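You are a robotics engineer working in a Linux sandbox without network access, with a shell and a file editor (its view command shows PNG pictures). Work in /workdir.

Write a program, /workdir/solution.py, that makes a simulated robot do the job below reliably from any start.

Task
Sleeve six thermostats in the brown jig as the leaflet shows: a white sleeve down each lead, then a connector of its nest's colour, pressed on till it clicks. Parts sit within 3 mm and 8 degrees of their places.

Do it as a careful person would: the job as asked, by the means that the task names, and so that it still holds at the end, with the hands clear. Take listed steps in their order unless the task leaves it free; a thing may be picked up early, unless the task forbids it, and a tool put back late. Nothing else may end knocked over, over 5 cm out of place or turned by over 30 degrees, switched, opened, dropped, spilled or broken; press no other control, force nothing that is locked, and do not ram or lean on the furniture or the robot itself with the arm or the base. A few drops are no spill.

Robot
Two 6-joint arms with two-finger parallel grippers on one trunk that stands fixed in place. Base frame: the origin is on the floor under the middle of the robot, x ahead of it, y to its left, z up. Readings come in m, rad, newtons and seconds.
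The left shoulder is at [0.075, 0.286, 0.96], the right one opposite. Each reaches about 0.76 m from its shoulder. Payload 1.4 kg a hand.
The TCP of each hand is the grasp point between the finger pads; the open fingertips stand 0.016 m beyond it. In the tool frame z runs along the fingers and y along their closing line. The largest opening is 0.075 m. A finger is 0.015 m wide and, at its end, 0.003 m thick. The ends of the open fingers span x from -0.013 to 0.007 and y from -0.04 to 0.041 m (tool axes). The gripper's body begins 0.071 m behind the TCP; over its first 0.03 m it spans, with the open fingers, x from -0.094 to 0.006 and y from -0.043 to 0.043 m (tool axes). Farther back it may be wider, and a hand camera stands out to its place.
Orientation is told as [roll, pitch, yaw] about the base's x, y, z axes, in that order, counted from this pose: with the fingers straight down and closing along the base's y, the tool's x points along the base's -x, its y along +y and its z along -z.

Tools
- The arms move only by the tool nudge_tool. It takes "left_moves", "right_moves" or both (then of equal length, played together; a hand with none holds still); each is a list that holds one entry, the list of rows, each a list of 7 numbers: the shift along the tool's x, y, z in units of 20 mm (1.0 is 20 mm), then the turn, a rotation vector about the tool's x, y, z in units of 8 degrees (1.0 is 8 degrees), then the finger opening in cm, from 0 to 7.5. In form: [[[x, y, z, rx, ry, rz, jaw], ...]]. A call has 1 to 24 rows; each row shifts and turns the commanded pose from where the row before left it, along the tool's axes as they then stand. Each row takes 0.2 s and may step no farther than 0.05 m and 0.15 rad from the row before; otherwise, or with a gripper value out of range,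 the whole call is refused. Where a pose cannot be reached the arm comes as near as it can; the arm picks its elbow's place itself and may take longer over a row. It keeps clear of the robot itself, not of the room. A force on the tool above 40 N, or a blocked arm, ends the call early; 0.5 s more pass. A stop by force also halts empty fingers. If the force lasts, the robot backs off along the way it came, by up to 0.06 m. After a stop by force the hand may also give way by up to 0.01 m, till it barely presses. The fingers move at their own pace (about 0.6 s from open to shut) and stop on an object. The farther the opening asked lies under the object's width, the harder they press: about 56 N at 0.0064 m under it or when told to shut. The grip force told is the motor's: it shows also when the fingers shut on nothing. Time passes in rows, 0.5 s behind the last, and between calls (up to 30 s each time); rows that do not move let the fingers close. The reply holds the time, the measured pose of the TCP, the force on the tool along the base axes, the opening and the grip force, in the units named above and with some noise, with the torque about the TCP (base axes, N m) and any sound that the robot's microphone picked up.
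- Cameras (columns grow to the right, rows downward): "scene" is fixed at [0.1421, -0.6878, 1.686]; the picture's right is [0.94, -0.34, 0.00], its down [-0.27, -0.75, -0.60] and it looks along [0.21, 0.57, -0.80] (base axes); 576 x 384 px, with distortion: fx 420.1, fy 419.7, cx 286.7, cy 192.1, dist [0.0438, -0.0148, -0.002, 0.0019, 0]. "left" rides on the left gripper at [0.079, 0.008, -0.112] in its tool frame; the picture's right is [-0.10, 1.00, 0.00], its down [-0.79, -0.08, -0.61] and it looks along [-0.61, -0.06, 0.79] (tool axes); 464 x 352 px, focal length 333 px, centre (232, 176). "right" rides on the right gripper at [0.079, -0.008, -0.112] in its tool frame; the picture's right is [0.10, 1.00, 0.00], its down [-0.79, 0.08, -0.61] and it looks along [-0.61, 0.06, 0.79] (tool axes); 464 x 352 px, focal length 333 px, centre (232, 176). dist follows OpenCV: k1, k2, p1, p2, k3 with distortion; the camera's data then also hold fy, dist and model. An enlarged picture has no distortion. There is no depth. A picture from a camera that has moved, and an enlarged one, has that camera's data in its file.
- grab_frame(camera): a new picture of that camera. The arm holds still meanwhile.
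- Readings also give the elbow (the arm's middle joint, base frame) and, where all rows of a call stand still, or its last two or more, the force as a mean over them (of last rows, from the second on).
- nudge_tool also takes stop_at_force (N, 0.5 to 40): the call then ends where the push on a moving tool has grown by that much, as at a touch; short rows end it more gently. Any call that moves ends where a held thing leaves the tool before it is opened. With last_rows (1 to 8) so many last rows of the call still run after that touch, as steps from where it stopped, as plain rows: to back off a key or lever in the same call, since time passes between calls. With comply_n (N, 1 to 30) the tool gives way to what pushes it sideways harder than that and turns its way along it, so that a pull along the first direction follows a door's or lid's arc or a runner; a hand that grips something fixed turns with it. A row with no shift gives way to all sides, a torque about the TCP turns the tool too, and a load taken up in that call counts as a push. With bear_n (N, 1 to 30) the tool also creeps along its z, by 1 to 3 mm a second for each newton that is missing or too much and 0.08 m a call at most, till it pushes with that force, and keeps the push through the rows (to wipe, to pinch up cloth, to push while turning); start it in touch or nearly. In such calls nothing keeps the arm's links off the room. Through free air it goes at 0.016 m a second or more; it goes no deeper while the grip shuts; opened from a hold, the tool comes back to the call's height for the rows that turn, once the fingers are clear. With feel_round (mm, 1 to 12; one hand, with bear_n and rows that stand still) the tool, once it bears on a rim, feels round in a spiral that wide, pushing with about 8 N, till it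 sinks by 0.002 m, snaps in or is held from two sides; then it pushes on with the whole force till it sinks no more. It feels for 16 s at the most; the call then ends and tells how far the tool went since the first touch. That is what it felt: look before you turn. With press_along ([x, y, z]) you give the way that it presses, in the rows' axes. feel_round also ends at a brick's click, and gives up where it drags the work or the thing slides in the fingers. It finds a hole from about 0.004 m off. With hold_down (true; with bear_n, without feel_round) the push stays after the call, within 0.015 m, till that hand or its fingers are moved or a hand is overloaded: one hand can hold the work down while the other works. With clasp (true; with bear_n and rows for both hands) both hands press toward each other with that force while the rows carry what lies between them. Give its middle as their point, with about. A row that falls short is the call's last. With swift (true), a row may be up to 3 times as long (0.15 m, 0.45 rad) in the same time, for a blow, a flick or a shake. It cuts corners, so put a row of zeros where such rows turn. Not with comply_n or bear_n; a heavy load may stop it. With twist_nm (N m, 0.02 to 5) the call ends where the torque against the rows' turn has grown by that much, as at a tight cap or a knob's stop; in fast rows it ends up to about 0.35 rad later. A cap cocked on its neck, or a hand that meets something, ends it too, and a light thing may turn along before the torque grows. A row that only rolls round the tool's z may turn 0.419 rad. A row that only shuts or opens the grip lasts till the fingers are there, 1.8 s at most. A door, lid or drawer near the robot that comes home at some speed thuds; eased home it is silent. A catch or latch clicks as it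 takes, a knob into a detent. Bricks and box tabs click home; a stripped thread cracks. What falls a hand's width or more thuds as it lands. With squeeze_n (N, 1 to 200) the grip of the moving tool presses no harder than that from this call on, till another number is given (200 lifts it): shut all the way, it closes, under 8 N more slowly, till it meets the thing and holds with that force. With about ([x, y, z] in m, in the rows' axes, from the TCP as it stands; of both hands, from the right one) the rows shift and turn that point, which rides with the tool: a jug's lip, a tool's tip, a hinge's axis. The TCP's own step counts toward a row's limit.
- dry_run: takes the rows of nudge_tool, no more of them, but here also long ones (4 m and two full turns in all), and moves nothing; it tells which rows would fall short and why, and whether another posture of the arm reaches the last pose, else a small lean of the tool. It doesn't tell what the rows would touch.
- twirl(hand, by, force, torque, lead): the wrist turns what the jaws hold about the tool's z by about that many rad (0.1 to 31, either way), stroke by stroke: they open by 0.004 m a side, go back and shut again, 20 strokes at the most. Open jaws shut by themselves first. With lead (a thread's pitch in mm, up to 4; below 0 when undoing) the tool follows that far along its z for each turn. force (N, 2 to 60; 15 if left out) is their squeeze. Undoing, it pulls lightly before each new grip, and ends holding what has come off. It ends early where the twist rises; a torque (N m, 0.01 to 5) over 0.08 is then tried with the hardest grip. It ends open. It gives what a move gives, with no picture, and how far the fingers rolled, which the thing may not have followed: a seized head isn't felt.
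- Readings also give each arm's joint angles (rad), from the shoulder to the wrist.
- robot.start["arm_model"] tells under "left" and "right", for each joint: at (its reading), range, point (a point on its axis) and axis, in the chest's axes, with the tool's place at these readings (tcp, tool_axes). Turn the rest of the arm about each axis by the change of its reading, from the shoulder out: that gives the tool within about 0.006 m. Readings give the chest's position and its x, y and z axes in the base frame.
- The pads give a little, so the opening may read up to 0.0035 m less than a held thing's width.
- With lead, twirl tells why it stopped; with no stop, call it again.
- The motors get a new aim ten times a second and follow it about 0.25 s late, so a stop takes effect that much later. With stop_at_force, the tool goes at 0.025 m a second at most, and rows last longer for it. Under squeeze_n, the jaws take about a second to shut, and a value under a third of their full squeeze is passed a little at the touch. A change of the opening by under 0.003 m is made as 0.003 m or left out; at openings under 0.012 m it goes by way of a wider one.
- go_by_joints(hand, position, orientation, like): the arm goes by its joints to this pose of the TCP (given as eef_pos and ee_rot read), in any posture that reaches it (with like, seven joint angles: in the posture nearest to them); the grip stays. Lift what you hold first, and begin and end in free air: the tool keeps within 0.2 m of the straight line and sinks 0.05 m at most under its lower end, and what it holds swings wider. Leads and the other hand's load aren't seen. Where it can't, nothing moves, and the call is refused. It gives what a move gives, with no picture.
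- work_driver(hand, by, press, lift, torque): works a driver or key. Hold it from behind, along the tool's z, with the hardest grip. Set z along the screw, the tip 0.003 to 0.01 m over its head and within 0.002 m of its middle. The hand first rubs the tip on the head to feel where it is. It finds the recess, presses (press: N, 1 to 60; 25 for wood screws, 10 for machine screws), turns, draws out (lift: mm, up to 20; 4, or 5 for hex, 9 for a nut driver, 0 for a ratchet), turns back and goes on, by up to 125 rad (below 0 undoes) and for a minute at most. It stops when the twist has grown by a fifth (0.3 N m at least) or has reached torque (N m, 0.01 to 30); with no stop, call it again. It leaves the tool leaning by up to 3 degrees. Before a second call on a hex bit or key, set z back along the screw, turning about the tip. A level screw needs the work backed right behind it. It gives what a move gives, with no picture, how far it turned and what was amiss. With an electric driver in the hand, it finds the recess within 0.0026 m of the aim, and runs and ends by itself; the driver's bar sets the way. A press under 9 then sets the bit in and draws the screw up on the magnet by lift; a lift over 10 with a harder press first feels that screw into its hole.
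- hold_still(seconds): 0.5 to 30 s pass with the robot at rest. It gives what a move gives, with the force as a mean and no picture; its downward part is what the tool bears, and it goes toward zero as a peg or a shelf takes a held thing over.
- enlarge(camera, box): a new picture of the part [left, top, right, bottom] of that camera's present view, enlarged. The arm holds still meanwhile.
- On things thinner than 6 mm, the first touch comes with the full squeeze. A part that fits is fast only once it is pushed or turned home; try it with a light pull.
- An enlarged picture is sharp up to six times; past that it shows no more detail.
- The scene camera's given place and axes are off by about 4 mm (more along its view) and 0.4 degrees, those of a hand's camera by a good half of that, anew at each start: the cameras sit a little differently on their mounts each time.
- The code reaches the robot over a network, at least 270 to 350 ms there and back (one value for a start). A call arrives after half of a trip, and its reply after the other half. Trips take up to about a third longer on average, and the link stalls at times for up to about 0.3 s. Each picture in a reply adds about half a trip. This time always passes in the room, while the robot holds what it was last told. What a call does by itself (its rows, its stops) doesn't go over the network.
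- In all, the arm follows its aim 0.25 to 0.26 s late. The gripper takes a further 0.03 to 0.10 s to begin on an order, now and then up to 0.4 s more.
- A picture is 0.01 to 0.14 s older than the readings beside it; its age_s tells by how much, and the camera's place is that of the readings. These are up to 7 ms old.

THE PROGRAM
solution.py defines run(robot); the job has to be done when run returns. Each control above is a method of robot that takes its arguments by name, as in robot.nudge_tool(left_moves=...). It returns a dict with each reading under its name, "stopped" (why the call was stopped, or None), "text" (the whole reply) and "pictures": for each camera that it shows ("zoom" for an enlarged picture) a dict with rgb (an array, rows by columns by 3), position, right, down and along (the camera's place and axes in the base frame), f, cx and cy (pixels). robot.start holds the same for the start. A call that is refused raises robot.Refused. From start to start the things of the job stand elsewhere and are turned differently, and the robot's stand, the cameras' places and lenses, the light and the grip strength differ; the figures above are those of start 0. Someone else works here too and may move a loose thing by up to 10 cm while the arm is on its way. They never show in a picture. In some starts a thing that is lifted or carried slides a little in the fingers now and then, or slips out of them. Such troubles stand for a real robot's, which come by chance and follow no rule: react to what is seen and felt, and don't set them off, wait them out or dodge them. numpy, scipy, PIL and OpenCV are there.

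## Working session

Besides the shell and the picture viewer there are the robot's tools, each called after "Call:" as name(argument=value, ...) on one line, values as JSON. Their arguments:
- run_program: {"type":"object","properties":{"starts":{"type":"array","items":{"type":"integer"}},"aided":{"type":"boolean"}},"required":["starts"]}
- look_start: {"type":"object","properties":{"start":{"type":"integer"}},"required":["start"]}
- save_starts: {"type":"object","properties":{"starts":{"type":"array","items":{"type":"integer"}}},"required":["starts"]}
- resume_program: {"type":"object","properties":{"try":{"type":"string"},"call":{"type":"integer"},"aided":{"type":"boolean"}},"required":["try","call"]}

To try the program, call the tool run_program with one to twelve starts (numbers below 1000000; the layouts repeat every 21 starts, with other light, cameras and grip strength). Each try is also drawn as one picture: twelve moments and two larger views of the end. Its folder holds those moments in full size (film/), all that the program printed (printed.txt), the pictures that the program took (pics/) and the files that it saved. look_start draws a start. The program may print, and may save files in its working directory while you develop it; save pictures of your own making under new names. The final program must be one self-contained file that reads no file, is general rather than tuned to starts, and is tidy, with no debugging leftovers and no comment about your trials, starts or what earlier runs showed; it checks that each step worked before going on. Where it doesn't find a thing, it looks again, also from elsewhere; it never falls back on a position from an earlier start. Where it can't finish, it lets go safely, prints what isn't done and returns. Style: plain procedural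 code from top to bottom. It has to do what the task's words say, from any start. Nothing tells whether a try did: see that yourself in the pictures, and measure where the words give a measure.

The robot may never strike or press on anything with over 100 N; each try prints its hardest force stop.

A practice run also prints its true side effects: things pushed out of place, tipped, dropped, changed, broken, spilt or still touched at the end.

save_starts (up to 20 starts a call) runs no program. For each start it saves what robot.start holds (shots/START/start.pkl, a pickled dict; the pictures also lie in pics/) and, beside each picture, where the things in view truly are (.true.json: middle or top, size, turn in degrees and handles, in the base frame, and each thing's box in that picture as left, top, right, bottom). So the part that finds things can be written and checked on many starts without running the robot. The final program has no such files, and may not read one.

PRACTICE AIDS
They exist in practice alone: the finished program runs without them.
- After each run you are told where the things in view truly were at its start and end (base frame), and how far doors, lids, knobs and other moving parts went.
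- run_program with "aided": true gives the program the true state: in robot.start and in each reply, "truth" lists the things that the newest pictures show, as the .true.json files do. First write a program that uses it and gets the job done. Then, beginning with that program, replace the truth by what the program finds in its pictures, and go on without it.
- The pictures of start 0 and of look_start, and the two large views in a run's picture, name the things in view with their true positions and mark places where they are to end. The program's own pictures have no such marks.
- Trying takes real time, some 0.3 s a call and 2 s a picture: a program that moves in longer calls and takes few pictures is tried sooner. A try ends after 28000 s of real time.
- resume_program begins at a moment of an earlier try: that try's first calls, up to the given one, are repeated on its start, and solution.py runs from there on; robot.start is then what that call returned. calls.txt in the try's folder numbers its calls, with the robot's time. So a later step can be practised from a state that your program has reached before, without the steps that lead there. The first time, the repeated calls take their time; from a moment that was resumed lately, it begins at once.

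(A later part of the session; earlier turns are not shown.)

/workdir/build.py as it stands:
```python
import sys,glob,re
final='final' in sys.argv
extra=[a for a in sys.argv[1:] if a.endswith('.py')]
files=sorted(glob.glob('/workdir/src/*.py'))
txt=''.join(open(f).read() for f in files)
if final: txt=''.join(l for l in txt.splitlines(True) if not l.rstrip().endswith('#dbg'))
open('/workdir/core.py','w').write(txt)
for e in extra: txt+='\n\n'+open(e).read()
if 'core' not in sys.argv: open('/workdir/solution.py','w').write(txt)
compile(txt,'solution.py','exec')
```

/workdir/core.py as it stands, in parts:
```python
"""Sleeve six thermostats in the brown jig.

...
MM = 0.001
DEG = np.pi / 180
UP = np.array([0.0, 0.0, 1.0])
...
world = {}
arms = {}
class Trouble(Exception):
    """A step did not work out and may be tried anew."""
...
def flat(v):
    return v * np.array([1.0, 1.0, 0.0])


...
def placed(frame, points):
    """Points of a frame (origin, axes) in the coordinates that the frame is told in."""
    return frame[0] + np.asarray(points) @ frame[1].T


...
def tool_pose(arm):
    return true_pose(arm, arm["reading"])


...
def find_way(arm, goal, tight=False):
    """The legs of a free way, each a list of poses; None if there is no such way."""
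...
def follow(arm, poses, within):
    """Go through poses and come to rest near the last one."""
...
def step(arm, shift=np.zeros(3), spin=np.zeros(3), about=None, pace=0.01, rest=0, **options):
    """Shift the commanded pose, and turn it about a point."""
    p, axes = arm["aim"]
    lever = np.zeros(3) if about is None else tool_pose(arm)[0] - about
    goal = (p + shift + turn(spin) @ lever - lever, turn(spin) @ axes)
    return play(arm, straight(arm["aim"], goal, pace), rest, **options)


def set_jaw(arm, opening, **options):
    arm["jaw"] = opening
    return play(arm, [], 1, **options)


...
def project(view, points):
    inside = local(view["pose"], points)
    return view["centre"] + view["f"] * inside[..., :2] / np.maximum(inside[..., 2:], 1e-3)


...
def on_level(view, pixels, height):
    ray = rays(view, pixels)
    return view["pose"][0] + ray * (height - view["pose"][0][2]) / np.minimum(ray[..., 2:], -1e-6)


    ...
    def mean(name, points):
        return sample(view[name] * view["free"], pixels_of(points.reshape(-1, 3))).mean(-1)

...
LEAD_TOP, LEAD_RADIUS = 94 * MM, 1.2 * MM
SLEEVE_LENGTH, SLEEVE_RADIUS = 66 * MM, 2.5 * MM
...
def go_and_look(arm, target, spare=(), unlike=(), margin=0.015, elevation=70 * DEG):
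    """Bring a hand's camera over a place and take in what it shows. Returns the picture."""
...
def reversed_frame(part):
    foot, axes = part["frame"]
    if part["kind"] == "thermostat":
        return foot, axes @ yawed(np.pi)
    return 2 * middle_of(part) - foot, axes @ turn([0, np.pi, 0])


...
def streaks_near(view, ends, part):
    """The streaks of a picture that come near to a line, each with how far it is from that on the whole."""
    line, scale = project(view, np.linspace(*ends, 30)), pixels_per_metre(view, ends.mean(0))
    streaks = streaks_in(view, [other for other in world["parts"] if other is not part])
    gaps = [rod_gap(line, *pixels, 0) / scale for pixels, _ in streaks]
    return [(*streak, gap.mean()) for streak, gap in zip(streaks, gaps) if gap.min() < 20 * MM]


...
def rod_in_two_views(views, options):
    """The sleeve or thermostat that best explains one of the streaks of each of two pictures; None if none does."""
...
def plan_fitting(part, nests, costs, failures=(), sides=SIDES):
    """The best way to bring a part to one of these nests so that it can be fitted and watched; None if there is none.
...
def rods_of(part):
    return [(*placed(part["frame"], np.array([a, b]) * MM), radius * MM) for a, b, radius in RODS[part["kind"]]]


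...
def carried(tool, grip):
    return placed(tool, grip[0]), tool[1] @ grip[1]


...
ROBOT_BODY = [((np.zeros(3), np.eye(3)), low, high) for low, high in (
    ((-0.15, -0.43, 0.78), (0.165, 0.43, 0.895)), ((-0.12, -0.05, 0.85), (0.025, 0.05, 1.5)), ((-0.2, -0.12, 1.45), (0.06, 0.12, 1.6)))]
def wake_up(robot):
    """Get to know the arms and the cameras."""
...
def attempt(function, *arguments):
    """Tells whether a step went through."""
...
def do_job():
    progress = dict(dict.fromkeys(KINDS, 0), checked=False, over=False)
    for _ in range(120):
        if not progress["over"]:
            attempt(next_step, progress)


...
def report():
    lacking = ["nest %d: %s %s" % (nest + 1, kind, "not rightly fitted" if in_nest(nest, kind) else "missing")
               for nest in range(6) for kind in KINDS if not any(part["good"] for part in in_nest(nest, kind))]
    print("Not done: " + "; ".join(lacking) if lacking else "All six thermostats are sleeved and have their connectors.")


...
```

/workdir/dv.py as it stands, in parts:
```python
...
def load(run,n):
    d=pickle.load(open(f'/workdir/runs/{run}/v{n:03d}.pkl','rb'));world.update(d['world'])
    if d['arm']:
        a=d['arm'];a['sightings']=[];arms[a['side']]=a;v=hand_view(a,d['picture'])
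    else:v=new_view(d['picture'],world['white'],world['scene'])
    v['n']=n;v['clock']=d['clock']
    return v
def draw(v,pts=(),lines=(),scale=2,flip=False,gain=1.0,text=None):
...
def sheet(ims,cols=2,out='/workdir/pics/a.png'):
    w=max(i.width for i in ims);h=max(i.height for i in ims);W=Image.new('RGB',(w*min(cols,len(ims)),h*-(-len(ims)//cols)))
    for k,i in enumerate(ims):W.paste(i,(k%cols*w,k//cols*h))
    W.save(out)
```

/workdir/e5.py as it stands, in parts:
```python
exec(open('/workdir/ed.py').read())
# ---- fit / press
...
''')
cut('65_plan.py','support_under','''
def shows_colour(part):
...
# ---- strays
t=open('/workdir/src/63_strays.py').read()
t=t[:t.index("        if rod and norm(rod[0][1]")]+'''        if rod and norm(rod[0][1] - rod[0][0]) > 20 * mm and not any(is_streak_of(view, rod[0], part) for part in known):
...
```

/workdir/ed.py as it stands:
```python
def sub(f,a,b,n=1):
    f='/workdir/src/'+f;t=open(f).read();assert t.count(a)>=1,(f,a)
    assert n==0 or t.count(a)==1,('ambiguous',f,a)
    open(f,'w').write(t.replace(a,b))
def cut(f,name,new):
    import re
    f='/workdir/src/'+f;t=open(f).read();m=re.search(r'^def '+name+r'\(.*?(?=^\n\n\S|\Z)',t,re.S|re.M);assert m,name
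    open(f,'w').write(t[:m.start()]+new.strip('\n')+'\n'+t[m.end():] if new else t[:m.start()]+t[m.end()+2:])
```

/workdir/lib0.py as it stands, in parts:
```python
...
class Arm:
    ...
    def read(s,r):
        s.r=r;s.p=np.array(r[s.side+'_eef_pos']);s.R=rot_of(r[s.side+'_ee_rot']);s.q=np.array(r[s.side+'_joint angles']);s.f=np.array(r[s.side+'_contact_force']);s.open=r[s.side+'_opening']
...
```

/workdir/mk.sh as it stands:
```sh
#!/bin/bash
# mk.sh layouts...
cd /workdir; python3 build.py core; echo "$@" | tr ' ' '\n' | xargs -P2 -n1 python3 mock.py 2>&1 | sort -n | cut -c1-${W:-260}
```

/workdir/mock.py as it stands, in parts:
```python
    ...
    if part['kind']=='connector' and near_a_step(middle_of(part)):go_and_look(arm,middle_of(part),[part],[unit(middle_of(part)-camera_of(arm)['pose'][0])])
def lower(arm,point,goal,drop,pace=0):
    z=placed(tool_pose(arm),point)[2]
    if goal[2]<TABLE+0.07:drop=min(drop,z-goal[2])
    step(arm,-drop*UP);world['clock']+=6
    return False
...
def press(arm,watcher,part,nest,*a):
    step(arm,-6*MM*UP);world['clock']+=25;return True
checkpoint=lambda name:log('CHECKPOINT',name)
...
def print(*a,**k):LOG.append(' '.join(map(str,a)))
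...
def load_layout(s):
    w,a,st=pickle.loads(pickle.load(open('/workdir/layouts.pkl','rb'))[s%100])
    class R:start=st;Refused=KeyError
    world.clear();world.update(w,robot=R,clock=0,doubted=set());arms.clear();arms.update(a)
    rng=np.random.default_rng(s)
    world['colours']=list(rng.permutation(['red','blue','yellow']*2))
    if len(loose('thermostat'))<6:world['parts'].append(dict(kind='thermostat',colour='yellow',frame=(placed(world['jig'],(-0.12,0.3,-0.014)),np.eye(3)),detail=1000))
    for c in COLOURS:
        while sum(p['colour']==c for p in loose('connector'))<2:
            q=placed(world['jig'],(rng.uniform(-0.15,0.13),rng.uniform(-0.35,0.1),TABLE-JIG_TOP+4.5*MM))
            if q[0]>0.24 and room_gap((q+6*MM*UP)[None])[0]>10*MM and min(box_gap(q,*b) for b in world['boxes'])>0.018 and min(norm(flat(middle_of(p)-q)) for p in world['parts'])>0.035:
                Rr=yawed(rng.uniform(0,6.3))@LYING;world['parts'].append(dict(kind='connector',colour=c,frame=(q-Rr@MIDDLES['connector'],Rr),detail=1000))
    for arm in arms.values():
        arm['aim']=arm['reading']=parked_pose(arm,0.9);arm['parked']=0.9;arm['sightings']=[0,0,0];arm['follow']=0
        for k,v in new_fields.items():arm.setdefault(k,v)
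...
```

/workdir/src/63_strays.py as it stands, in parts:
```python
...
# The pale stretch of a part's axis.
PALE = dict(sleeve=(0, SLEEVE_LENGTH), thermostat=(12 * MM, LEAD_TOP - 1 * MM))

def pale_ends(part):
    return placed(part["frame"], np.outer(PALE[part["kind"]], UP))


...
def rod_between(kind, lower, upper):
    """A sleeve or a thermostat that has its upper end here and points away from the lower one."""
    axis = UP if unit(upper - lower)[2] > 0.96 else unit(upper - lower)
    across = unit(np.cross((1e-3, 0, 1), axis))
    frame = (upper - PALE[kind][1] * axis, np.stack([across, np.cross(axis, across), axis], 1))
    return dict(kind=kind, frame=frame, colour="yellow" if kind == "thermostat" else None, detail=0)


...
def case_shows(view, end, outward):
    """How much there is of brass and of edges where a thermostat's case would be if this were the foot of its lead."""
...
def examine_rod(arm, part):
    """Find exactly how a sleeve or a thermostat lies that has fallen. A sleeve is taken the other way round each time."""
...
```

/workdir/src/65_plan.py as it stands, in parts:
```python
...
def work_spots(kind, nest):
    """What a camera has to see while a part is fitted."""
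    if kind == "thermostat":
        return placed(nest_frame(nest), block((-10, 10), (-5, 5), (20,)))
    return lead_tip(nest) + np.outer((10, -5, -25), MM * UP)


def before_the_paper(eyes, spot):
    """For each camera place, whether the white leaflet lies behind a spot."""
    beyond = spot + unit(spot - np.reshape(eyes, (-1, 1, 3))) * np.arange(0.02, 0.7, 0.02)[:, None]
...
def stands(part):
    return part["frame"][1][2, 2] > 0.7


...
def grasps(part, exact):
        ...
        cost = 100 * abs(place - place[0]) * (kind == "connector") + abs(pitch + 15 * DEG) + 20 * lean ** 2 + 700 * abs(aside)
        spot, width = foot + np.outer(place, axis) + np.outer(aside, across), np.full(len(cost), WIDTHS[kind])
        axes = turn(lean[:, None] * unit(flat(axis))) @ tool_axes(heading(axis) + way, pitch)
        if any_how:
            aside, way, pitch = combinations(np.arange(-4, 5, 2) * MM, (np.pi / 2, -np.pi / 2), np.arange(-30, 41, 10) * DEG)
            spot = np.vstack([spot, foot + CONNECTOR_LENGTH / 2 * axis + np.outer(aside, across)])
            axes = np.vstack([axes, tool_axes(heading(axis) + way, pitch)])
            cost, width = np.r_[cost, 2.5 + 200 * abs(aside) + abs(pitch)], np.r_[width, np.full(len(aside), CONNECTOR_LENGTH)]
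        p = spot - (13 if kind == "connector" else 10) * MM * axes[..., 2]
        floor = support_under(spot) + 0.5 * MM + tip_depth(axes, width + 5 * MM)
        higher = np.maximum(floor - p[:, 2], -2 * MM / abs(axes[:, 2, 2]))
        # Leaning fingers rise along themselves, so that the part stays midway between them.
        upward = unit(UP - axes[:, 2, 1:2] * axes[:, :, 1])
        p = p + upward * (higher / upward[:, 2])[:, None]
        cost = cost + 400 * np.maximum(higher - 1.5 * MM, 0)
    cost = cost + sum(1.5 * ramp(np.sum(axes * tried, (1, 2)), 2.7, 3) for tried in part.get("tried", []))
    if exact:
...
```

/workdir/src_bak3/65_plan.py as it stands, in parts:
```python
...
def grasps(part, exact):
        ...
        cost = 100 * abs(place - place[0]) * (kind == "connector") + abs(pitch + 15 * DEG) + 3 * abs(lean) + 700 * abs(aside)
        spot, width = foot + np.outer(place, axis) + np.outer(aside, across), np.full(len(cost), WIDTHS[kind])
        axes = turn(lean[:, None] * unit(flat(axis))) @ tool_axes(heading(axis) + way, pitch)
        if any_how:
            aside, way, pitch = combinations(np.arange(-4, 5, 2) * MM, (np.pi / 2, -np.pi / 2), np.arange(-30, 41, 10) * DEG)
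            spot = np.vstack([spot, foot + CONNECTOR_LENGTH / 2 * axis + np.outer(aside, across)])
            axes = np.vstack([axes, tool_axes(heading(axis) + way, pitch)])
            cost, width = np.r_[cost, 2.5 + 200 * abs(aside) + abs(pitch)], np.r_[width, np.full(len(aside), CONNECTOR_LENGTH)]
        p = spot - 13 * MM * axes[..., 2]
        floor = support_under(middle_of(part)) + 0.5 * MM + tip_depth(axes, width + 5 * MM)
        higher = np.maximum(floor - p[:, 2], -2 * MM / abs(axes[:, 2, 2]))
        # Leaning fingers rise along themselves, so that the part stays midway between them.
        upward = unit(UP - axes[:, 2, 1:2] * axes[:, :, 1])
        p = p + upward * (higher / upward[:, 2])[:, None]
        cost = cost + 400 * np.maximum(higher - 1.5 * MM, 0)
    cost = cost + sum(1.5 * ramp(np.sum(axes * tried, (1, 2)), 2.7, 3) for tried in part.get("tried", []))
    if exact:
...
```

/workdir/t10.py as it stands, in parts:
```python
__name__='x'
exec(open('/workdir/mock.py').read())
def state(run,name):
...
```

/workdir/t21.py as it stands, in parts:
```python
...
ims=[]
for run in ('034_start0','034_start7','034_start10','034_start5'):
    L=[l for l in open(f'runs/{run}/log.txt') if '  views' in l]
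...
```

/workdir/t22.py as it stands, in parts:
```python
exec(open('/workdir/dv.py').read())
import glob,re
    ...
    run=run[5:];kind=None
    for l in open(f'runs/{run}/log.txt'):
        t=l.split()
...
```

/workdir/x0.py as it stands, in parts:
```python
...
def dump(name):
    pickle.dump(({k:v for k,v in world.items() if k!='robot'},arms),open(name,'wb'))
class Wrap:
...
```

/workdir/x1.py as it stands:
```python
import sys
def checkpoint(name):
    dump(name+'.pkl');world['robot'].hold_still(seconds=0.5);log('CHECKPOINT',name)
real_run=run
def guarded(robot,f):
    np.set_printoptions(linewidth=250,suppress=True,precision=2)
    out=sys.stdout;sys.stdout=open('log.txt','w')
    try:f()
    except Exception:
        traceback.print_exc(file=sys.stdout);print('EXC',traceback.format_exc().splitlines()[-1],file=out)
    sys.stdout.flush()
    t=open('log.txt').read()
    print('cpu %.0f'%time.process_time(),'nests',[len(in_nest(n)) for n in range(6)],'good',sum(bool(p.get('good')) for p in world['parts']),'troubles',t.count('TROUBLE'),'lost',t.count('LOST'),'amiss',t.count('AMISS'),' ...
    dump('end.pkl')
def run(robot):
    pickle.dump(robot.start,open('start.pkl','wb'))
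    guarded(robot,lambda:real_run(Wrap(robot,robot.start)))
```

```bash
cd /workdir && cat > t23.py <<'EOF'
exec(open('/workdir/dv.py').read())
OUT=[]
def log(*a):OUT.append(a)
ims=[]
for run in ('034_start0','034_start7','034_start10','034_start5'):
    items=[]
    for l in open(f'runs/{run}/log.txt'):
        if 'LYING' in l:items.append([eval(l[l.index('{'):])])
        if '  views' in l:items[-1].append(int(l.split()[-1]))
    for it in items:
        if len(it)<3:continue
        t=it[0];P=np.array(t['centre']);views=[];opts=[]
        for n in it[1:]:
            v=load(run,n);v['pose']=pickle.load(open(f'runs/{run}/v{n:03d}.pkl','rb'))['pose'];views.append(v)
            opts.append(streaks_near(v,np.array([P,P+1e-4]),None))
        OUT.clear();r=rod_in_two_views(views,opts)
        if r is None:print(run[4:],it[1:],t['name'],'NONE',[len(o) for o in opts],[o[3] for o in OUT][:2]);continue
        L=0.094 if r['kind']=='thermostat' else 0.066
        best=min([o for o in OUT if o[0]=='    rod'],key=lambda o:o[3][-1])
        print(run[4:],it[1:],t['name'][-6:],r['kind'][-6:],'err',((placed(r['frame'],L/2*UP)-P)*1000).round(1),'tilt',t['tilt'],'%.0f'%(np.arccos(r['frame'][1][2,2])/DEG),best[3].round(1),[o[1] for o in OUT if 'cases' in o[0]])
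        if r['kind']=='thermostat':ims.append(draw(views[0],scale=0.5,lines=[(np.array([a,b]),'red') for a,b,_ in rods_of(r)],flip=True))
sheet(ims,5)
EOF
python3 t23.py
```

```text
start0 [62, 64] mostat mostat err [0.6 6.8 1.3] tilt 90 91 [ 0.9 -2.7  0.5  0.7  2.4  2.2  4. ] [array([0.48, 1.76], dtype=float32)]
start0 [66, 68] sleeve sleeve err [1.  6.4 5.8] tilt 90 91 [2.5 0.1 2.1 3.1 5.2 5.2 4.1] []
start0 [70, 72] mostat mostat err [0.4 7.2 3.2] tilt 92 92 [ 1.3 -2.2  6.5  5.   1.8  2.2  7. ] [array([0.36, 1.63], dtype=float32)]
start0 [74, 76] sleeve sleeve err [ 1.4 10.   3.9] tilt 90 84 [ 2.8 -5.5  0.   0.1  5.4  5.2  8.3] []
start0 [78, 80] sleeve sleeve err [ 1.3 12.9  0.5] tilt 90 90 [  1.3 -11.7   1.3   0.9   5.6   5.6  13.6] []
start0 [82, 84] mostat mostat err [0.8 6.9 0. ] tilt 90 90 [ 0.8 -3.1  6.8  6.4  2.2  2.2  7.9] [array([0.48, 1.68], dtype=float32)]
start0 [86, 88] sleeve sleeve err [1.3 7.7 3.2] tilt 105 75 [ 0.4 -0.3  7.   7.4  5.6  5.8  5. ] []
start0 [90, 92] sleeve sleeve err [ 1.3 12.9  0.5] tilt 90 90 [  0.8 -13.    1.5   1.    5.6   5.6  14.6] []
start0 [94, 96] sleeve sleeve err [ 2.  13.3  0.5] tilt 90 90 [  1.8 -13.1   2.3   0.1   5.6   5.4  15.7] []
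start7 [68, 70] mostat mostat err [-2.2 -8.5  8.6] tilt 90 96 [ 7.5 -7.5  5.6  6.5  2.2  2.2 18.6] [array([0.19, 1.3 ], dtype=float32)]
start7 [72, 74] sleeve sleeve err [-0.3 -9.4  0.5] tilt 90 90 [ 0.5 -0.2  1.8  3.1  5.6  5.6  2.2] []
start7 [76, 78] sleeve sleeve err [-0.2 -7.8  0.5] tilt 90 90 [ 1.3 -0.6  8.5  7.6  5.4  5.6  6.8] []
start7 [80, 82] mostat mostat err [ 0.6 -8.8  3.8] tilt 90 94 [ 3.6 -1.4  7.5  7.   2.2  2.2  9.3] [array([0.25, 1.7 ], dtype=float32)]
start7 [84, 86] sleeve sleeve err [-1.6 -8.3  4.5] tilt 110 110 [ 2.8 -1.4  5.4  8.6  5.8  5.8  8.3] []
start7 [88, 90] sleeve sleeve err [-0.2 -6.3  0.5] tilt 90 90 [ 2.5 -0.   7.6  6.   5.8  5.6  6.7] []
start10 [64, 66] sleeve sleeve err [ 0.4 -6.4 -0.3] tilt 72 72 [ 1.3 -0.5  6.4  6.1  5.8  5.8  5.5] []
start10 [68, 70] mostat mostat err [ 0.3 -6.3  2.7] tilt 90 90 [ 0.4 -3.7  5.3  3.5  2.2  2.2  6.7] [array([1.7 , 0.45], dtype=float32)]
start10 [72, 74] sleeve sleeve err [ 0.1 -5.3 -0.5] tilt 90 90 [ 0.8 -0.5  5.   3.8  6.2  6.   3.9] []
start10 [76, 78] mostat mostat err [ 0.5 -6.5 -0.2] tilt 90 91 [ 4.5 -3.4  6.8  5.8  1.8  2.2 11.7] [array([0.3 , 1.76], dtype=float32)]
start10 [80, 82] sleeve sleeve err [ 0.7 -7.4  0.5] tilt 90 90 [ 1.  -0.7  3.7  4.2  5.2  5.4  4.1] []
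start10 [84, 86] sleeve sleeve err [ 1.1 -6.5  0.9] tilt 72 73 [ 0.3 -0.7  7.   5.8  6.2  6.   4.8] []
start10 [88, 90] mostat mostat err [ 0.2 -6.4  1.6] tilt 91 92 [ 1.6 -2.3  6.5  6.8  2.2  2.2  8. ] [array([0.3 , 1.76], dtype=float32)]
start10 [92, 94] sleeve sleeve err [-0.5 -6.1  0.5] tilt 90 90 [ 0.6 -0.8  2.8  2.2  5.4  4.   2.9] []
start5 [66, 68] mostat mostat err [-5.2  2.2  1.5] tilt 90 92 [ 1.4 -2.7  4.4  4.6  2.2  2.2  6.8] [array([0.39, 1.62], dtype=float32)]
start5 [70, 72] sleeve sleeve err [-5.5  1.2  0.7] tilt 101 79 [ 0.9 -0.3  2.5  1.1  5.6  5.6  2.3] []
start5 [74, 76] mostat mostat err [-3.2  1.3  0.6] tilt 90 90 [ 0.5 -3.2  0.3  0.6  1.8  1.2  4. ] [array([0.5 , 1.58], dtype=float32)]
start5 [78, 80] sleeve sleeve err [-4.5  1.   0.5] tilt 90 90 [ 0.2 -0.5  2.8  3.8  5.4  5.2  2.7] []
start5 [82, 84] mostat sleeve err [-6.4 11.   1. ] tilt 99 79 [ 0.2 -0.3 11.9 11.3  5.4  5.8  7.4] []
start5 [86, 88] sleeve mostat err [-1.2  8.2  7.6] tilt 90 91 [ 2.5 -2.4  2.1  0.5  2.   2.   5.7] [array([0.56, 1.66], dtype=float32)]
```

View /workdir/pics/a.png

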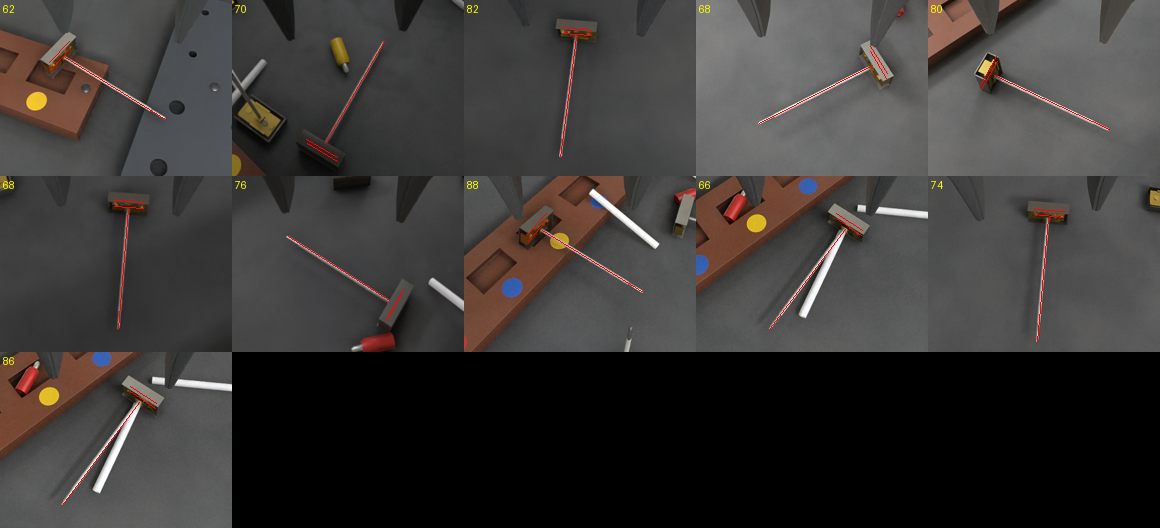

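```bash
cd /workdir && cat > e6.py <<'EOF'
exec(open('/workdir/ed.py').read())
sub('65_plan.py','''spot - (13 if kind == "connector" else 10) * MM * axes[..., 2]''','''spot - 13 * MM * axes[..., 2]''')
sub('63_strays.py','''thermostat=(12 * MM, LEAD_TOP - 1 * MM))''','''thermostat=(9 * MM, LEAD_TOP - 1 * MM))
# How high the axis of a part is that lies flat.
LYING_HEIGHTS = dict(sleeve=SLEEVE_RADIUS, thermostat=9 * MM)''')
sub('63_strays.py','''    if kind == "thermostat":
        cases = [sum(case_shows(view, end, way * axis) for view in views) for end, way in zip(ends, (-1, 1))]
        log("    cases", np.array(cases)) #dbg
        return rod_between(kind, *ends[::1 if cases[0] > cases[1] else -1])
    if floor[0] == floor[1] and np.all(ends[:, 2] < floor + SLEEVE_RADIUS + 4.5 * MM):
        ends = on_level(views[1], project(views[1], ends), floor[0] + SLEEVE_RADIUS)
''','''    if floor[0] == floor[1] and axis[2] < 0.125 and abs(ends[:, 2].mean() - floor[0] - LYING_HEIGHTS[kind]) < 9 * MM:
        ends = on_level(views[1], project(views[1], ends), floor[0] + LYING_HEIGHTS[kind])
    if kind == "thermostat":
        cases = [sum(case_shows(view, end, way * axis) for view in views) for end, way in zip(ends, (-1, 1))]
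        log("    cases", np.array(cases)) #dbg
        return rod_between(kind, *ends[::1 if cases[0] > cases[1] else -1])
''')
t=open('/workdir/mock.py').read()
t=t.replace("clock=0,doubted=set())","clock=0,doubted=set(),forgotten=[]);world['boxes']=ROBOT_BODY+world['boxes'][1:]")
t=t.replace("arm['follow']=0","arm['follow']=0;arm['limits'][4]=arm['limits'][4].clip(-80*DEG,80*DEG)")
t=t.replace("step(arm,-6*MM*UP);world['clock']+=25;return True","step(arm,-6*MM*UP);world['clock']+=25;part['clicked']=True")
t=t.replace("def lower(","def examine_rod(arm,part):\n    go_and_look(arm,pale_ends(part).mean(0),[part]);part.update(examined=arm['side'])\n    if part['kind']=='sleeve' and not stands(part) and int(part.get('fails',0))%3==2:part['frame']=reversed_frame(part)\nfollow_streaks=lambda *a:None\ndef lower(")
open('/workdir/mock.py','w').write(t)
EOF
python3 e6.py; tail -8 mock.py; time ./mk.sh 0 1 2 3 5 6 7 8 9 10
```

```text
    load_layout(s);LOG.clear();t0=time.process_time()
    try:do_job();stand_back();report()
    except Exception:LOG.append(traceback.format_exc());print_('EXC',traceback.format_exc().splitlines()[-3:])
    open(f'/workdir/mocklog/{s}.txt','w').write('\n'.join(LOG)+'\n')
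    pickle.dump(({k:v for k,v in world.items() if k!='robot'},arms),open(f'/workdir/mocklog/{s}.pkl','wb'))
    T='\n'.join(LOG);import re,collections
    c=collections.Counter(re.sub(r'^.*?TROUBLE:? ?','',l)[:60] for l in LOG if 'TROUBLE' in l)
    print_(s,'nests',''.join(str(len(in_nest(n))) for n in range(6)),'t %.0f cpu %.0f'%(world['clock'],time.process_time()-t0),'aside',T.count('ASIDE'),'reach',T.count('REACH'),'amiss',T.count('AMISS'),dict(c),flush=True)
0 nests 333333 t 1568 cpu 73 aside 5 reach 0 amiss 0 {}
1 nests 333333 t 1573 cpu 81 aside 6 reach 0 amiss 0 {}
2 nests 333333 t 1473 cpu 67 aside 3 reach 0 amiss 0 {}
3 nests 333333 t 1493 cpu 68 aside 4 reach 0 amiss 0 {}
5 nests 333333 t 1694 cpu 89 aside 8 reach 0 amiss 0 {}
6 nests 333333 t 1391 cpu 64 aside 3 reach 0 amiss 0 {}
7 nests 333333 t 1581 cpu 72 aside 6 reach 0 amiss 0 {}
8 nests 333333 t 1589 cpu 79 aside 6 reach 0 amiss 0 {}
9 nests 333333 t 1506 cpu 69 aside 4 reach 0 amiss 0 {}
10 nests 333333 t 1634 cpu 87 aside 7 reach 0 amiss 0 {}
real	6m41.945s
user	12m29.269s
sys	0m5.397s
```

```bash
cd /workdir && ls src && grep -c "" src/63_strays.py && cat > x6.py <<'EOF'
def job(robot):
    wake_up(Wrap(robot,robot.start))
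    steps = [(calibrate_hand, arm) for arm in arms.values()] + [(find_bench,), (survey,)] + [(true_up, arm) for arm in arms.values()]
    for one in steps:attempt(*one)
    do_job();any(attempt(stand_back) for _ in range(4));report()
real_travel=travel;DROPS={'thermostat':[2,5],'sleeve':[2,5],'connector':[3]};COUNT={}
real_fit=fit
def fit(part,nests,costs):
    kind=part['kind'];COUNT[kind]=COUNT.get(kind,0)+1
    if COUNT[kind] in DROPS[kind]:
        arm=arms[part['held']];rng=np.random.default_rng(int(world['clock']))
        move=plan_fitting(part,nests,costs)
        way=move and find_way(arm,move['over'])
        if way:
            poses=way[0][:max(2,int(len(way[0])*rng.uniform(0.3,0.9)))]
            follow(arm,poses,0.01)
        load=arm['load'];arm['load']=None;set_jaw(arm,0.03);world['robot'].hold_still(seconds=1)
        log('DROPPED ON PURPOSE',kind,carried(tool_pose(arm),part['grip'])[0]*1000)
        raise Trouble('dropped')
    real_fit(part,nests,costs)
def run(robot):
    pickle.dump(robot.start,open('start.pkl','wb'))
    guarded(robot,lambda:job(robot))
EOF
python3 build.py x0.py x1.py x6.py; cat lg.sh lr.sh
```

```text
00_head.py
10_geom.py
20_kin.py
25_room.py
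30_move.py
40_see.py
50_bench.py
60_parts.py
62_survey.py
63_strays.py
65_plan.py
70_handle.py
75_fit.py
80_start.py
90_job.py
191
#!/bin/bash
# lg.sh RUN [pattern]
for d in /workdir/runs/$1*; do echo "== $(basename $d)"; grep -E "${2:-TROUBLE|Error|LOST|STOPPED|TEXT|off goal|CHECKPOINT|solution.py\", line}" $d/log.txt | cut -c1-${W:-130} | awk '{k=$0; sub(/^ *[0-9.]+ /,"",k); gsub(/[-0-9.]+/,"",k); if(k!=p)print; p=k}' | head -${N:-25}; done
#!/bin/bash
# lr.sh RUN t0 t1 [exclude]
awk -v a=$2 -v b=$3 '$1+0>=a && $1+0<=b' /workdir/runs/$1/log.txt | grep -vE "${4:-   lower|either|Trying}" | sed -E 's/ +/ /g; s/out of reach, approached as far as the arm can//' | awk '{k=$0; sub(/^ *[0-9.]+ /,"",k); if(k!=p)print; p=k}' | cut -c1-${W:-130} | head -${N:-40}
```

Call:
run_program(starts=[0,7,10,14])

```text
start 0: the program ran to its end; ended at 4520 s after 2407 calls; force stops 2, the hardest at 50 N; side effects: none; picture: runs/035_start0/film.png
truly, at the start (base frame, m): stiff-lead thermostat middle [0.552, -0.102, 0.787], turned 48.0 degrees; short sleeve middle [0.537, -0.213, 0.777], turned -90.0 degrees; stiff-lead thermostat middle [0.636, 0.177, 0.787], turned -151.0 degrees; short sleeve middle [0.537, -0.255, 0.777], turned -90.0 degrees; stiff-lead thermostat middle [0.387, -0.083, 0.787], turned -96.0 degrees; short sleeve middle [0.537, -0.297, 0.777], turned -90.0 degrees; stiff-lead thermostat middle [0.323, 0.098, 0.787], turned -108.0 degrees; short sleeve middle [0.581, -0.213, 0.777], turned -90.0 degrees; stiff-lead thermostat middle [0.283, 0.157, 0.787], turned 101.0 degrees; short sleeve middle [0.581, -0.255, 0.777], turned -90.0 degrees; stiff-lead thermostat middle [0.387, 0.212, 0.787], turned 1.0 degrees; short sleeve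 middle [0.581, -0.297, 0.777], turned -90.0 degrees; red connector middle [0.637, -0.335, 0.745], turned 13.0 degrees; blue connector middle [0.629, -0.055, 0.745], turned 39.0 degrees; yellow connector middle [0.362, 0.027, 0.745], turned 59.0 degrees; blue connector middle [0.556, -0.348, 0.745], turned -8.0 degrees
truly, at the end (base frame, m): stiff-lead thermostat middle [0.485, -0.12, 0.796], turned -91.0 degrees; short sleeve middle [0.485, -0.072, 0.791], turned -119.0 degrees; stiff-lead thermostat middle [0.485, 0.024, 0.796], turned -90.0 degrees; short sleeve middle [0.485, -0.12, 0.791], turned -29.0 degrees; stiff-lead thermostat middle [0.485, -0.071, 0.796], turned -90.0 degrees; short sleeve middle [0.37, -0.07, 0.742], turned 180.0 degrees; stiff-lead thermostat middle [0.484, -0.024, 0.796], turned -90.0 degrees; short sleeve middle [0.485, 0.072, 0.791], turned 171.0 degrees; stiff-lead thermostat middle [0.484, 0.12, 0.796], turned -90.0 degrees; short sleeve middle [0.485, -0.024, 0.791], turned -67.0 degrees; stiff-lead thermostat middle [0.485, 0.072, 0.796], turned -90.0 degrees; short sleeve middle [0.485, 0.023, 0.791], turned -28.0 degrees; red connector middle [0.637, -0.335, 0.745], turned 13.0 degrees; blue connector middle [0.272, -0.112, 0.744], turned 19.0 degrees; yellow connector middle [0.362, 0.027, 0.745], turned 59.0 degrees; blue connector middle [0.556, -0.348, 0.745], turned -8.0 degrees
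cpu 548 nests [1, 2, 2, 2, 2, 2] good 11 troubles 101 lost 4 amiss 0 clock 4520 aside 13

start 7: the program ran to its end; ended at 4625 s after 2654 calls; force stops 0; side effects: sl sleeve2 is still touched; picture: runs/035_start7/film.png
truly, at the start (base frame, m): stiff-lead thermostat middle [0.29, -0.164, 0.787], turned 11.0 degrees; short sleeve middle [0.264, -0.495, 0.777], turned -135.0 degrees; stiff-lead thermostat middle [0.537, -0.147, 0.787], turned 94.0 degrees; short sleeve middle [0.235, -0.525, 0.777], turned -135.0 degrees; stiff-lead thermostat middle [0.456, -0.055, 0.787], turned 6.0 degrees; short sleeve middle [0.205, -0.554, 0.777], turned -135.0 degrees; stiff-lead thermostat middle [0.583, -0.271, 0.787], turned 112.0 degrees; short sleeve middle [0.296, -0.526, 0.777], turned -135.0 degrees; stiff-lead thermostat middle [0.64, -0.006, 0.787], turned 114.0 degrees; short sleeve middle [0.266, -0.556, 0.777], turned -135.0 degrees; stiff-lead thermostat middle [0.516, 0.013, 0.787], turned 106.0 degrees; short sleeve middle [0.236, -0.585, 0.777], turned -135.0 degrees; red connector middle [0.434, -0.234, 0.759], turned -176.0 degrees; blue connector middle [0.19, -0.577, 0.745], turned -44.0 degrees; yellow connector middle [0.389, -0.37, 0.745], turned -105.0 degrees; blue connector middle [0.219, -0.298, 0.745], turned 141.0 degrees
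truly, at the end (base frame, m): stiff-lead thermostat middle [0.395, -0.29, 0.796], turned -135.0 degrees; short sleeve middle [0.361, -0.323, 0.791], turned -138.0 degrees; stiff-lead thermostat middle [0.463, -0.223, 0.796], turned -135.0 degrees; short sleeve middle [0.429, -0.257, 0.791], turned -137.0 degrees; stiff-lead thermostat middle [0.43, -0.257, 0.796], turned -135.0 degrees; short sleeve middle [0.091, -0.044, 0.142], turned -10.0 degrees; stiff-lead thermostat middle [0.327, -0.358, 0.796], turned -135.0 degrees; short sleeve middle [0.326, -0.358, 0.791], turned 118.0 degrees; stiff-lead thermostat middle [0.361, -0.324, 0.796], turned -135.0 degrees; short sleeve middle [0.356, -0.064, 0.742], turned -60.0 degrees; stiff-lead thermostat middle [0.293, -0.393, 0.796], turned -135.0 degrees; short sleeve middle [0.463, -0.223, 0.791], turned -143.0 degrees; red connector middle [0.377, -0.148, 0.744], turned -57.0 degrees; yellow connector middle [0.389, -0.37, 0.745], turned -105.0 degrees; blue connector middle [0.247, -0.271, 0.744], turned -178.0 degrees; red connector middle [0.472, -0.437, 0.744], turned 116.0 degrees
cpu 451 nests [2, 2, 2, 2, 2, 1] good 11 troubles 108 lost 6 amiss 3 clock 4625 aside 16

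start 10: the program ran to its end; ended at 3566 s after 1778 calls; force stops 0; side effects: none; picture: runs/035_start10/film.png
truly, at the start (base frame, m): stiff-lead thermostat middle [0.6, 0.101, 0.787], turned 14.0 degrees; stiff-lead thermostat middle [0.375, 0.089, 0.787], turned 25.0 degrees; stiff-lead thermostat middle [0.638, 0.157, 0.787], turned 66.0 degrees; stiff-lead thermostat middle [0.498, 0.419, 0.787], turned 83.0 degrees; stiff-lead thermostat middle [0.547, 0.161, 0.787], turned 85.0 degrees; stiff-lead thermostat middle [0.54, 0.349, 0.787], turned 155.0 degrees; red connector middle [0.413, -0.034, 0.745], turned -118.0 degrees; blue connector middle [0.369, 0.15, 0.745], turned 59.0 degrees; yellow connector middle [0.432, -0.076, 0.745], turned -24.0 degrees; blue connector middle [0.395, -0.197, 0.745], turned -126.0 degrees; red connector middle [0.595, -0.06, 0.745], turned -151.0 degrees; yellow connector middle [0.519, -0.048, 0.745], turned 73.0 degrees; ceramic spacer middle [0.455, 0.516, 0.767], turned -90.0 degrees; red stop ring middle [0.503, 0.516, 0.766], turned -90.0 degrees; ceramic spacer middle [0.455, 0.56, 0.767], turned -90.0 degrees; adjusting spindle middle [0.551, 0.516, 0.768], turned -90.0 degrees
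truly, at the end (base frame, m): stiff-lead thermostat middle [0.485, 0.026, 0.796], turned -90.0 degrees; short sleeve middle [0.486, 0.026, 0.791], turned -45.0 degrees; stiff-lead thermostat middle [0.485, -0.022, 0.796], turned -91.0 degrees; short sleeve middle [0.484, 0.17, 0.791], turned -126.0 degrees; stiff-lead thermostat middle [0.484, 0.17, 0.796], turned -90.0 degrees; short sleeve middle [0.562, -0.083, 0.742], turned -129.0 degrees; stiff-lead thermostat middle [0.485, -0.069, 0.796], turned -90.0 degrees; stiff-lead thermostat middle [0.484, 0.121, 0.796], turned -90.0 degrees; short sleeve middle [0.484, 0.121, 0.791], turned -60.0 degrees; stiff-lead thermostat middle [0.443, 0.289, 0.749], turned -5.0 degrees; short sleeve middle [0.485, -0.069, 0.791], turned -106.0 degrees; red connector middle [0.413, -0.034, 0.745], turned -118.0 degrees; blue connector middle [0.369, 0.15, 0.745], turned 59.0 degrees; yellow connector middle [0.341, 0.027, 0.744], turned -34.0 degrees; blue connector middle [0.265, 0.067, 0.744], turned -176.0 degrees; red connector middle [0.265, -0.026, 0.744], turned -158.0 degrees
cpu 586 nests [2, 2, 0, 2, 1, 2] good 9 troubles 56 lost 4 amiss 0 clock 3566 aside 7

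start 14: the program ran to its end; ended at 6156 s after 3397 calls; force stops 2, the hardest at 41 N; side effects: none; picture: runs/035_start14/film.png
truly, at the start (base frame, m): stiff-lead thermostat middle [0.578, -0.1, 0.787], turned -34.0 degrees; short sleeve middle [0.537, -0.263, 0.777], turned -90.0 degrees; stiff-lead thermostat middle [0.615, -0.008, 0.787], turned 172.0 degrees; short sleeve middle [0.537, -0.305, 0.777], turned -90.0 degrees; stiff-lead thermostat middle [0.35, 0.064, 0.787], turned -9.0 degrees; short sleeve middle [0.537, -0.347, 0.777], turned -90.0 degrees; stiff-lead thermostat middle [0.633, 0.115, 0.787], turned 166.0 degrees; short sleeve middle [0.581, -0.263, 0.777], turned -90.0 degrees; stiff-lead thermostat middle [0.395, 0.249, 0.787], turned 60.0 degrees; short sleeve middle [0.581, -0.305, 0.777], turned -90.0 degrees; stiff-lead thermostat middle [0.543, 0.173, 0.787], turned 176.0 degrees; short sleeve middle [0.581, -0.347, 0.777], turned -90.0 degrees; red connector middle [0.441, -0.235, 0.745], turned 178.0 degrees; blue connector middle [0.642, -0.111, 0.745], turned -59.0 degrees; yellow connector middle [0.624, -0.134, 0.745], turned -3.0 degrees; blue connector middle [0.535, -0.029, 0.745], turned 57.0 degrees
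truly, at the end (base frame, m): stiff-lead thermostat middle [0.485, -0.074, 0.796], turned -90.0 degrees; short sleeve middle [0.485, -0.025, 0.791], turned -22.0 degrees; stiff-lead thermostat middle [0.486, 0.022, 0.796], turned -90.0 degrees; short sleeve middle [0.486, -0.073, 0.791], turned -64.0 degrees; stiff-lead thermostat middle [0.486, -0.171, 0.796], turned -90.0 degrees; short sleeve middle [0.3, 0.016, 0.742], turned -60.0 degrees; stiff-lead thermostat middle [0.485, 0.07, 0.796], turned -91.0 degrees; short sleeve middle [0.485, 0.07, 0.791], turned 83.0 degrees; stiff-lead thermostat middle [0.484, -0.025, 0.796], turned -90.0 degrees; short sleeve middle [0.485, 0.022, 0.791], turned 3.0 degrees; stiff-lead thermostat middle [0.485, -0.121, 0.796], turned -90.0 degrees; short sleeve middle [0.37, 0.059, 0.742], turned -30.0 degrees; red connector middle [0.485, 0.07, 0.845], turned 157.0 degrees; blue connector middle [0.462, -0.079, 0.758], turned 91.0 degrees; yellow connector middle [0.485, -0.17, 0.85], turned -29.0 degrees; blue connector middle [0.486, 0.022, 0.845], turned 155.0 degrees
cpu 663 nests [3, 3, 3, 2, 3, 3] good 16 troubles 158 lost 5 amiss 0 clock 6156 aside 23
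```

```bash
cd /workdir && cat > tt.sh <<'EOF'
#!/bin/bash
# tt.sh RUN : tally of troubles
for d in /workdir/runs/$1*; do echo "== $(basename $d): $(grep -h TROUBLE $d/log.txt | sed -E 's/^ *[0-9.]+ TROUBLE( in fit)?:? ?//; s/the //g' | cut -c1-46 | sort | uniq -c | sort -rn | head -${N:-7} | sed -E 's/^ +//' | tr '\n' ';')"; done
EOF
chmod +x tt.sh; ./tt.sh 035; W=150 N=60 ./lr.sh 035_start0 0 1400 "   lower|either|Trying|examined [tc]|line up|held|shut|verify|thermostat \[|seated|  rod|over|lead|foot|true up|mount|streaks|cases|holder|A step|TAKE|touch| end "
```

```text
== 035_start0: 67 lead does not show;13 a sleeve does not show where it should;8 sleeve could not be fitted;4 dropped;4 a thermostat is no longer where it was;2 left hand met something;1 sleeve is not between fingers;
== 035_start10: 22 a sleeve does not show where it should;16 no second camera can see lead;4 dropped;3 fingers did not close on sleeve;3 a thermostat is no longer where it was;2 thermostat did not go into its nest;2 sleeve is not between fingers;
== 035_start14: 90 lead does not show;13 sleeve could not be fitted;13 end of sleeve does not show;13 a sleeve does not show where it should;8 sleeve is not between fingers;5 dropped;3 fingers did not close on sleeve;
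== 035_start7: 48 lead does not show;23 a sleeve does not show where it should;8 end of sleeve does not show;6 sleeve could not be fitted;4 thermostat in hand could not be made out;4 sleeve is not between fingers;4 dropped;
 19.4 jig [486.31 8. 1.16] 0.99 [1. 0.96 1. 1. 1. 1. ]
 19.4 leaflet [206.67 109.56 -14. ] -1.93
 70.9 gone thermostat yellow [388.9 -72.4 747. ]
 79.2 CHECKPOINT thermostat
 120.4 ASIDE connector [ 341.5 -160.83 747.5 ]
 180.0 ASIDE connector [296.34 -25.87 747.5 ]
 241.1 ASIDE connector [ 266.45 -117.25 747.5 ]
 287.4 FIT thermostat 5 1.15 25.26
 351.1 VERIFIED thermostat 5 [np.True_]
 388.7 TEXT nudge_tool ['heard: thud']
 390.1 TROUBLE: dropped
 414.6 FIT thermostat 1 0.0 25.17
 467.2 VERIFIED thermostat 1 [np.True_]
 472.8 gone thermostat yellow [397.17 -39.2 747. ]
 472.8 TROUBLE: a thermostat is no longer where it was
 495.2 FIT thermostat 3 0.0 25.06
 540.3 VERIFIED thermostat 3 [np.True_]
 566.8 TEXT nudge_tool ['heard: thud']
 568.1 TROUBLE: dropped
 595.1 FIT thermostat 0 0.33 10.34
 619.0 TEXT nudge_tool ['stopped in row 4 (left hand): the force on the tool passed its limit at 50 N (the readings are from after the stop); the comm
 620.5 STOPPED left stopped in row 4 (left hand): the force on the tool passed its limit at 50 N (the readings are from after the stop); the commanded
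 620.5 TROUBLE in fit: the left hand met something
 621.7 FIT thermostat 0 1.1 10.34
 636.5 TEXT nudge_tool ['stopped in row 3 (left hand): the force on the tool passed its limit at 43 N (the readings are from after the stop); the comm
 637.7 STOPPED left stopped in row 3 (left hand): the force on the tool passed its limit at 43 N (the readings are from after the stop); the commanded
 637.7 TROUBLE in fit: the left hand met something
 638.9 FIT thermostat 0 2.09 10.34
 684.5 VERIFIED thermostat 0 [np.True_]
 705.0 FIT thermostat 2 0.0 17.62
 759.6 gone connector blue [ 554.55 -340.74 744.5 ]
 759.6 gone thermostat yellow [395. -38.58 747. ]
 759.6 VERIFIED thermostat 2 [np.True_]
 759.6 SEARCH connector
 784.7 TROUBLE: a thermostat does not show where it should
 788.0 gone thermostat yellow [129.91 77.3 747. ]
 788.0 gone thermostat yellow [136.31 31.93 747. ]
 788.0 TROUBLE: a thermostat is no longer where it was
 788.0 SEARCH thermostat
 810.8 STRAY [688.35 -21.85 745. 684.3 -97.39 745. ] None
 819.0 STRAY [696.8 152.33 745. 690.59 80.08 745. ] None
 835.0 STRAY [510.26 30.41 759. 479.79 -32.99 759. ] ('sleeve', array([481., 7., 778., 491., -44., 737.]))
 839.8 gone thermostat yellow [145.76 77.41 747. ]
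 839.8 TROUBLE: a thermostat is no longer where it was
 842.6 gone thermostat yellow [134.92 57.25 747. ]
 842.6 TROUBLE: a thermostat is no longer where it was
 842.6 SEARCH thermostat
 867.2 STRAY [688.4 -21.94 745. 684.29 -97.49 745. ] None
 875.2 STRAY [696.77 151.7 745. 690.58 80.08 745. ] None
 888.1 STRAY [415.83 54.58 745. 402.07 -13.19 745. ] ('thermostat', array([394., -34., 749., 411., 48., 749.]))
1020.0 FIT thermostat 4 1.61 25.05
1076.1 VERIFIED thermostat 4 [np.True_]
1076.1 CHECKPOINT sleeve
1091.7 examined rod sleeve [477.13 13.81 748.14 489.73 -46.5 771.81]
1116.5 FIT sleeve 4 0.53 25.44
1179.8 gone connector blue [ 554.53 -340.75 744.5 ]
1179.8 VERIFIED sleeve 4 [np.True_]
1204.5 TEXT nudge_tool ['heard: thud']
1206.2 DROPPED ON PURPOSE sleeve [ 538.1 -153.34 878.15]
1206.2 TROUBLE: dropped
```

```bash
cd /workdir && W=150 N=70 ./lr.sh 035_start0 1076 1900 "   lower|either|Trying|examined [tc]|held|shut|verify|thermostat \[|seated|  rod|over|foot|true up|mount|streaks|cases|holder|A step|touch| end "
```

```text
1076.1 VERIFIED thermostat 4 [np.True_]
1076.1 CHECKPOINT sleeve
1091.7 examined rod sleeve [477.13 13.81 748.14 489.73 -46.5 771.81]
1097.2 TAKE sleeve None right cost 0.56 pitch 25.0 grip [ 0. 0. 38.] 25.0
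1108.8 line up 188 [ 0.13 -1.68 0. ] 0.92
1116.5 FIT sleeve 4 0.53 25.44
1130.9 lead 190 -0.96 0.88
1130.9 lead 189 -0.43 0.75
1135.8 lead 191 -0.45 0.71
1153.7 lead 193 -0.2 0.81
1153.7 on lead? [ 0.94 0.53 -8.79]
1179.8 gone connector blue [ 554.53 -340.75 744.5 ]
1179.8 VERIFIED sleeve 4 [np.True_]
1184.5 TAKE sleeve None right cost 0.56 pitch 25.0 grip [ 0. 0. 38.] 25.0
1193.4 line up 199 [-0. 0.02 0. ] 0.9
1204.5 TEXT nudge_tool ['heard: thud']
1206.2 DROPPED ON PURPOSE sleeve [ 538.1 -153.34 878.15]
1206.2 TROUBLE: dropped
1206.2 LOST sleeve [ 538.1 -153.34 878.15]
1214.0 TAKE sleeve None right cost 0.56 pitch 25.0 grip [ 0. 0. 38.] 25.0
1221.7 line up 202 [-0.08 0.94 0. ] 0.9
1229.4 FIT sleeve 5 0.56 25.31
1244.4 lead 204 1.83 0.86
1244.4 lead 203 0.04 0.86
1248.2 lead 205 -0.17 0.83
1267.3 lead 207 -0.03 0.92
1267.3 on lead? [ -0.17 0.04 -10.59]
1288.3 VERIFIED sleeve 5 [np.True_]
1292.5 TAKE sleeve None right cost 0.56 pitch 25.0 grip [ 0. 0. 38.] 25.0
1301.3 line up 213 [ 0.01 -0.17 0. ] 0.91
1306.7 FIT sleeve 3 0.53 25.22
1326.4 lead 215 -0.86 0.63
1326.4 lead 214 -0.52 0.82
1332.3 lead 216 -0.13 0.84
1349.2 lead 218 -0.33 0.91
1349.2 on lead? [-0.03 -0.35 -9.96]
1377.5 VERIFIED sleeve 3 [np.True_]
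1383.7 gone connector blue [ 529.26 -306.82 764.5 ]
1383.7 TAKE sleeve None right cost 0.66 pitch 25.0 grip [ 0. 0. 38.] 25.0
1393.0 line up 224 [-0.04 0.49 0. ] 0.91
1404.6 TEXT nudge_tool ['heard: thud']
1406.2 DROPPED ON PURPOSE sleeve [ 545.57 -255.91 879.56]
1406.2 TROUBLE: dropped
1406.2 LOST sleeve [ 545.57 -255.91 879.56]
1410.6 SEARCH sleeve
1433.2 STRAY [688.27 -21.88 745. 684.39 -97.37 745. ] None
1447.6 STRAY [ 602.2 -114.68 745. 541.88 -149.48 745. ] ('sleeve', array([ 546., -148., 742., 603., -116., 742.]))
1455.2 examined rod sleeve [ 544.57 -145.81 742.5 601.76 -112.88 742.5 ]
1463.1 examined rod sleeve [ 544.99 -148.53 742.5 602.33 -115.84 742.5 ]
1463.1 TAKE sleeve None right cost 1.65 pitch 22.5 grip [ 0.01 15.46 35.03] 16.0
1471.1 line up 247 [-0.92 1.62 0.18] 0.8989767
1488.6 ASIDE sleeve [371.39 -95.13 745.5 ]
1514.1 TAKE sleeve None right cost 0.66 pitch 25.0 grip [ 0. 0. 38.] 25.0
1522.5 line up 250 [-0. 0.01 0. ] 0.9
1530.2 FIT sleeve 2 0.66 24.92
1543.7 lead 252 -0.91 0.62
1543.7 lead 251 -0.06 0.8
1549.8 lead 253 0.01 0.77
1569.0 lead 255 0.17 0.92
1569.0 on lead? [ 0.53 -0.35 -8.92]
1598.6 VERIFIED sleeve 2 [np.True_]
1617.9 examined rod sleeve [371.4 -27.86 742.5 372.47 -93.85 742.5 ]
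1617.9 TAKE sleeve None right cost 1.9 pitch -15.0 grip [-0.02 15.01 55.36] 16.0
1631.0 line up 263 [2.48 0.04 0.14] 0.91
1649.7 FIT sleeve 0 0.0 75.04
1666.2 lead 265 -0.57 0.54
1666.2 lead 264 0.0 0.0
1666.2 TROUBLE in fit: the lead does not show
1668.3 FIT sleeve 1 0.0 75.04
1675.6 lead 267 1.48 0.74
```

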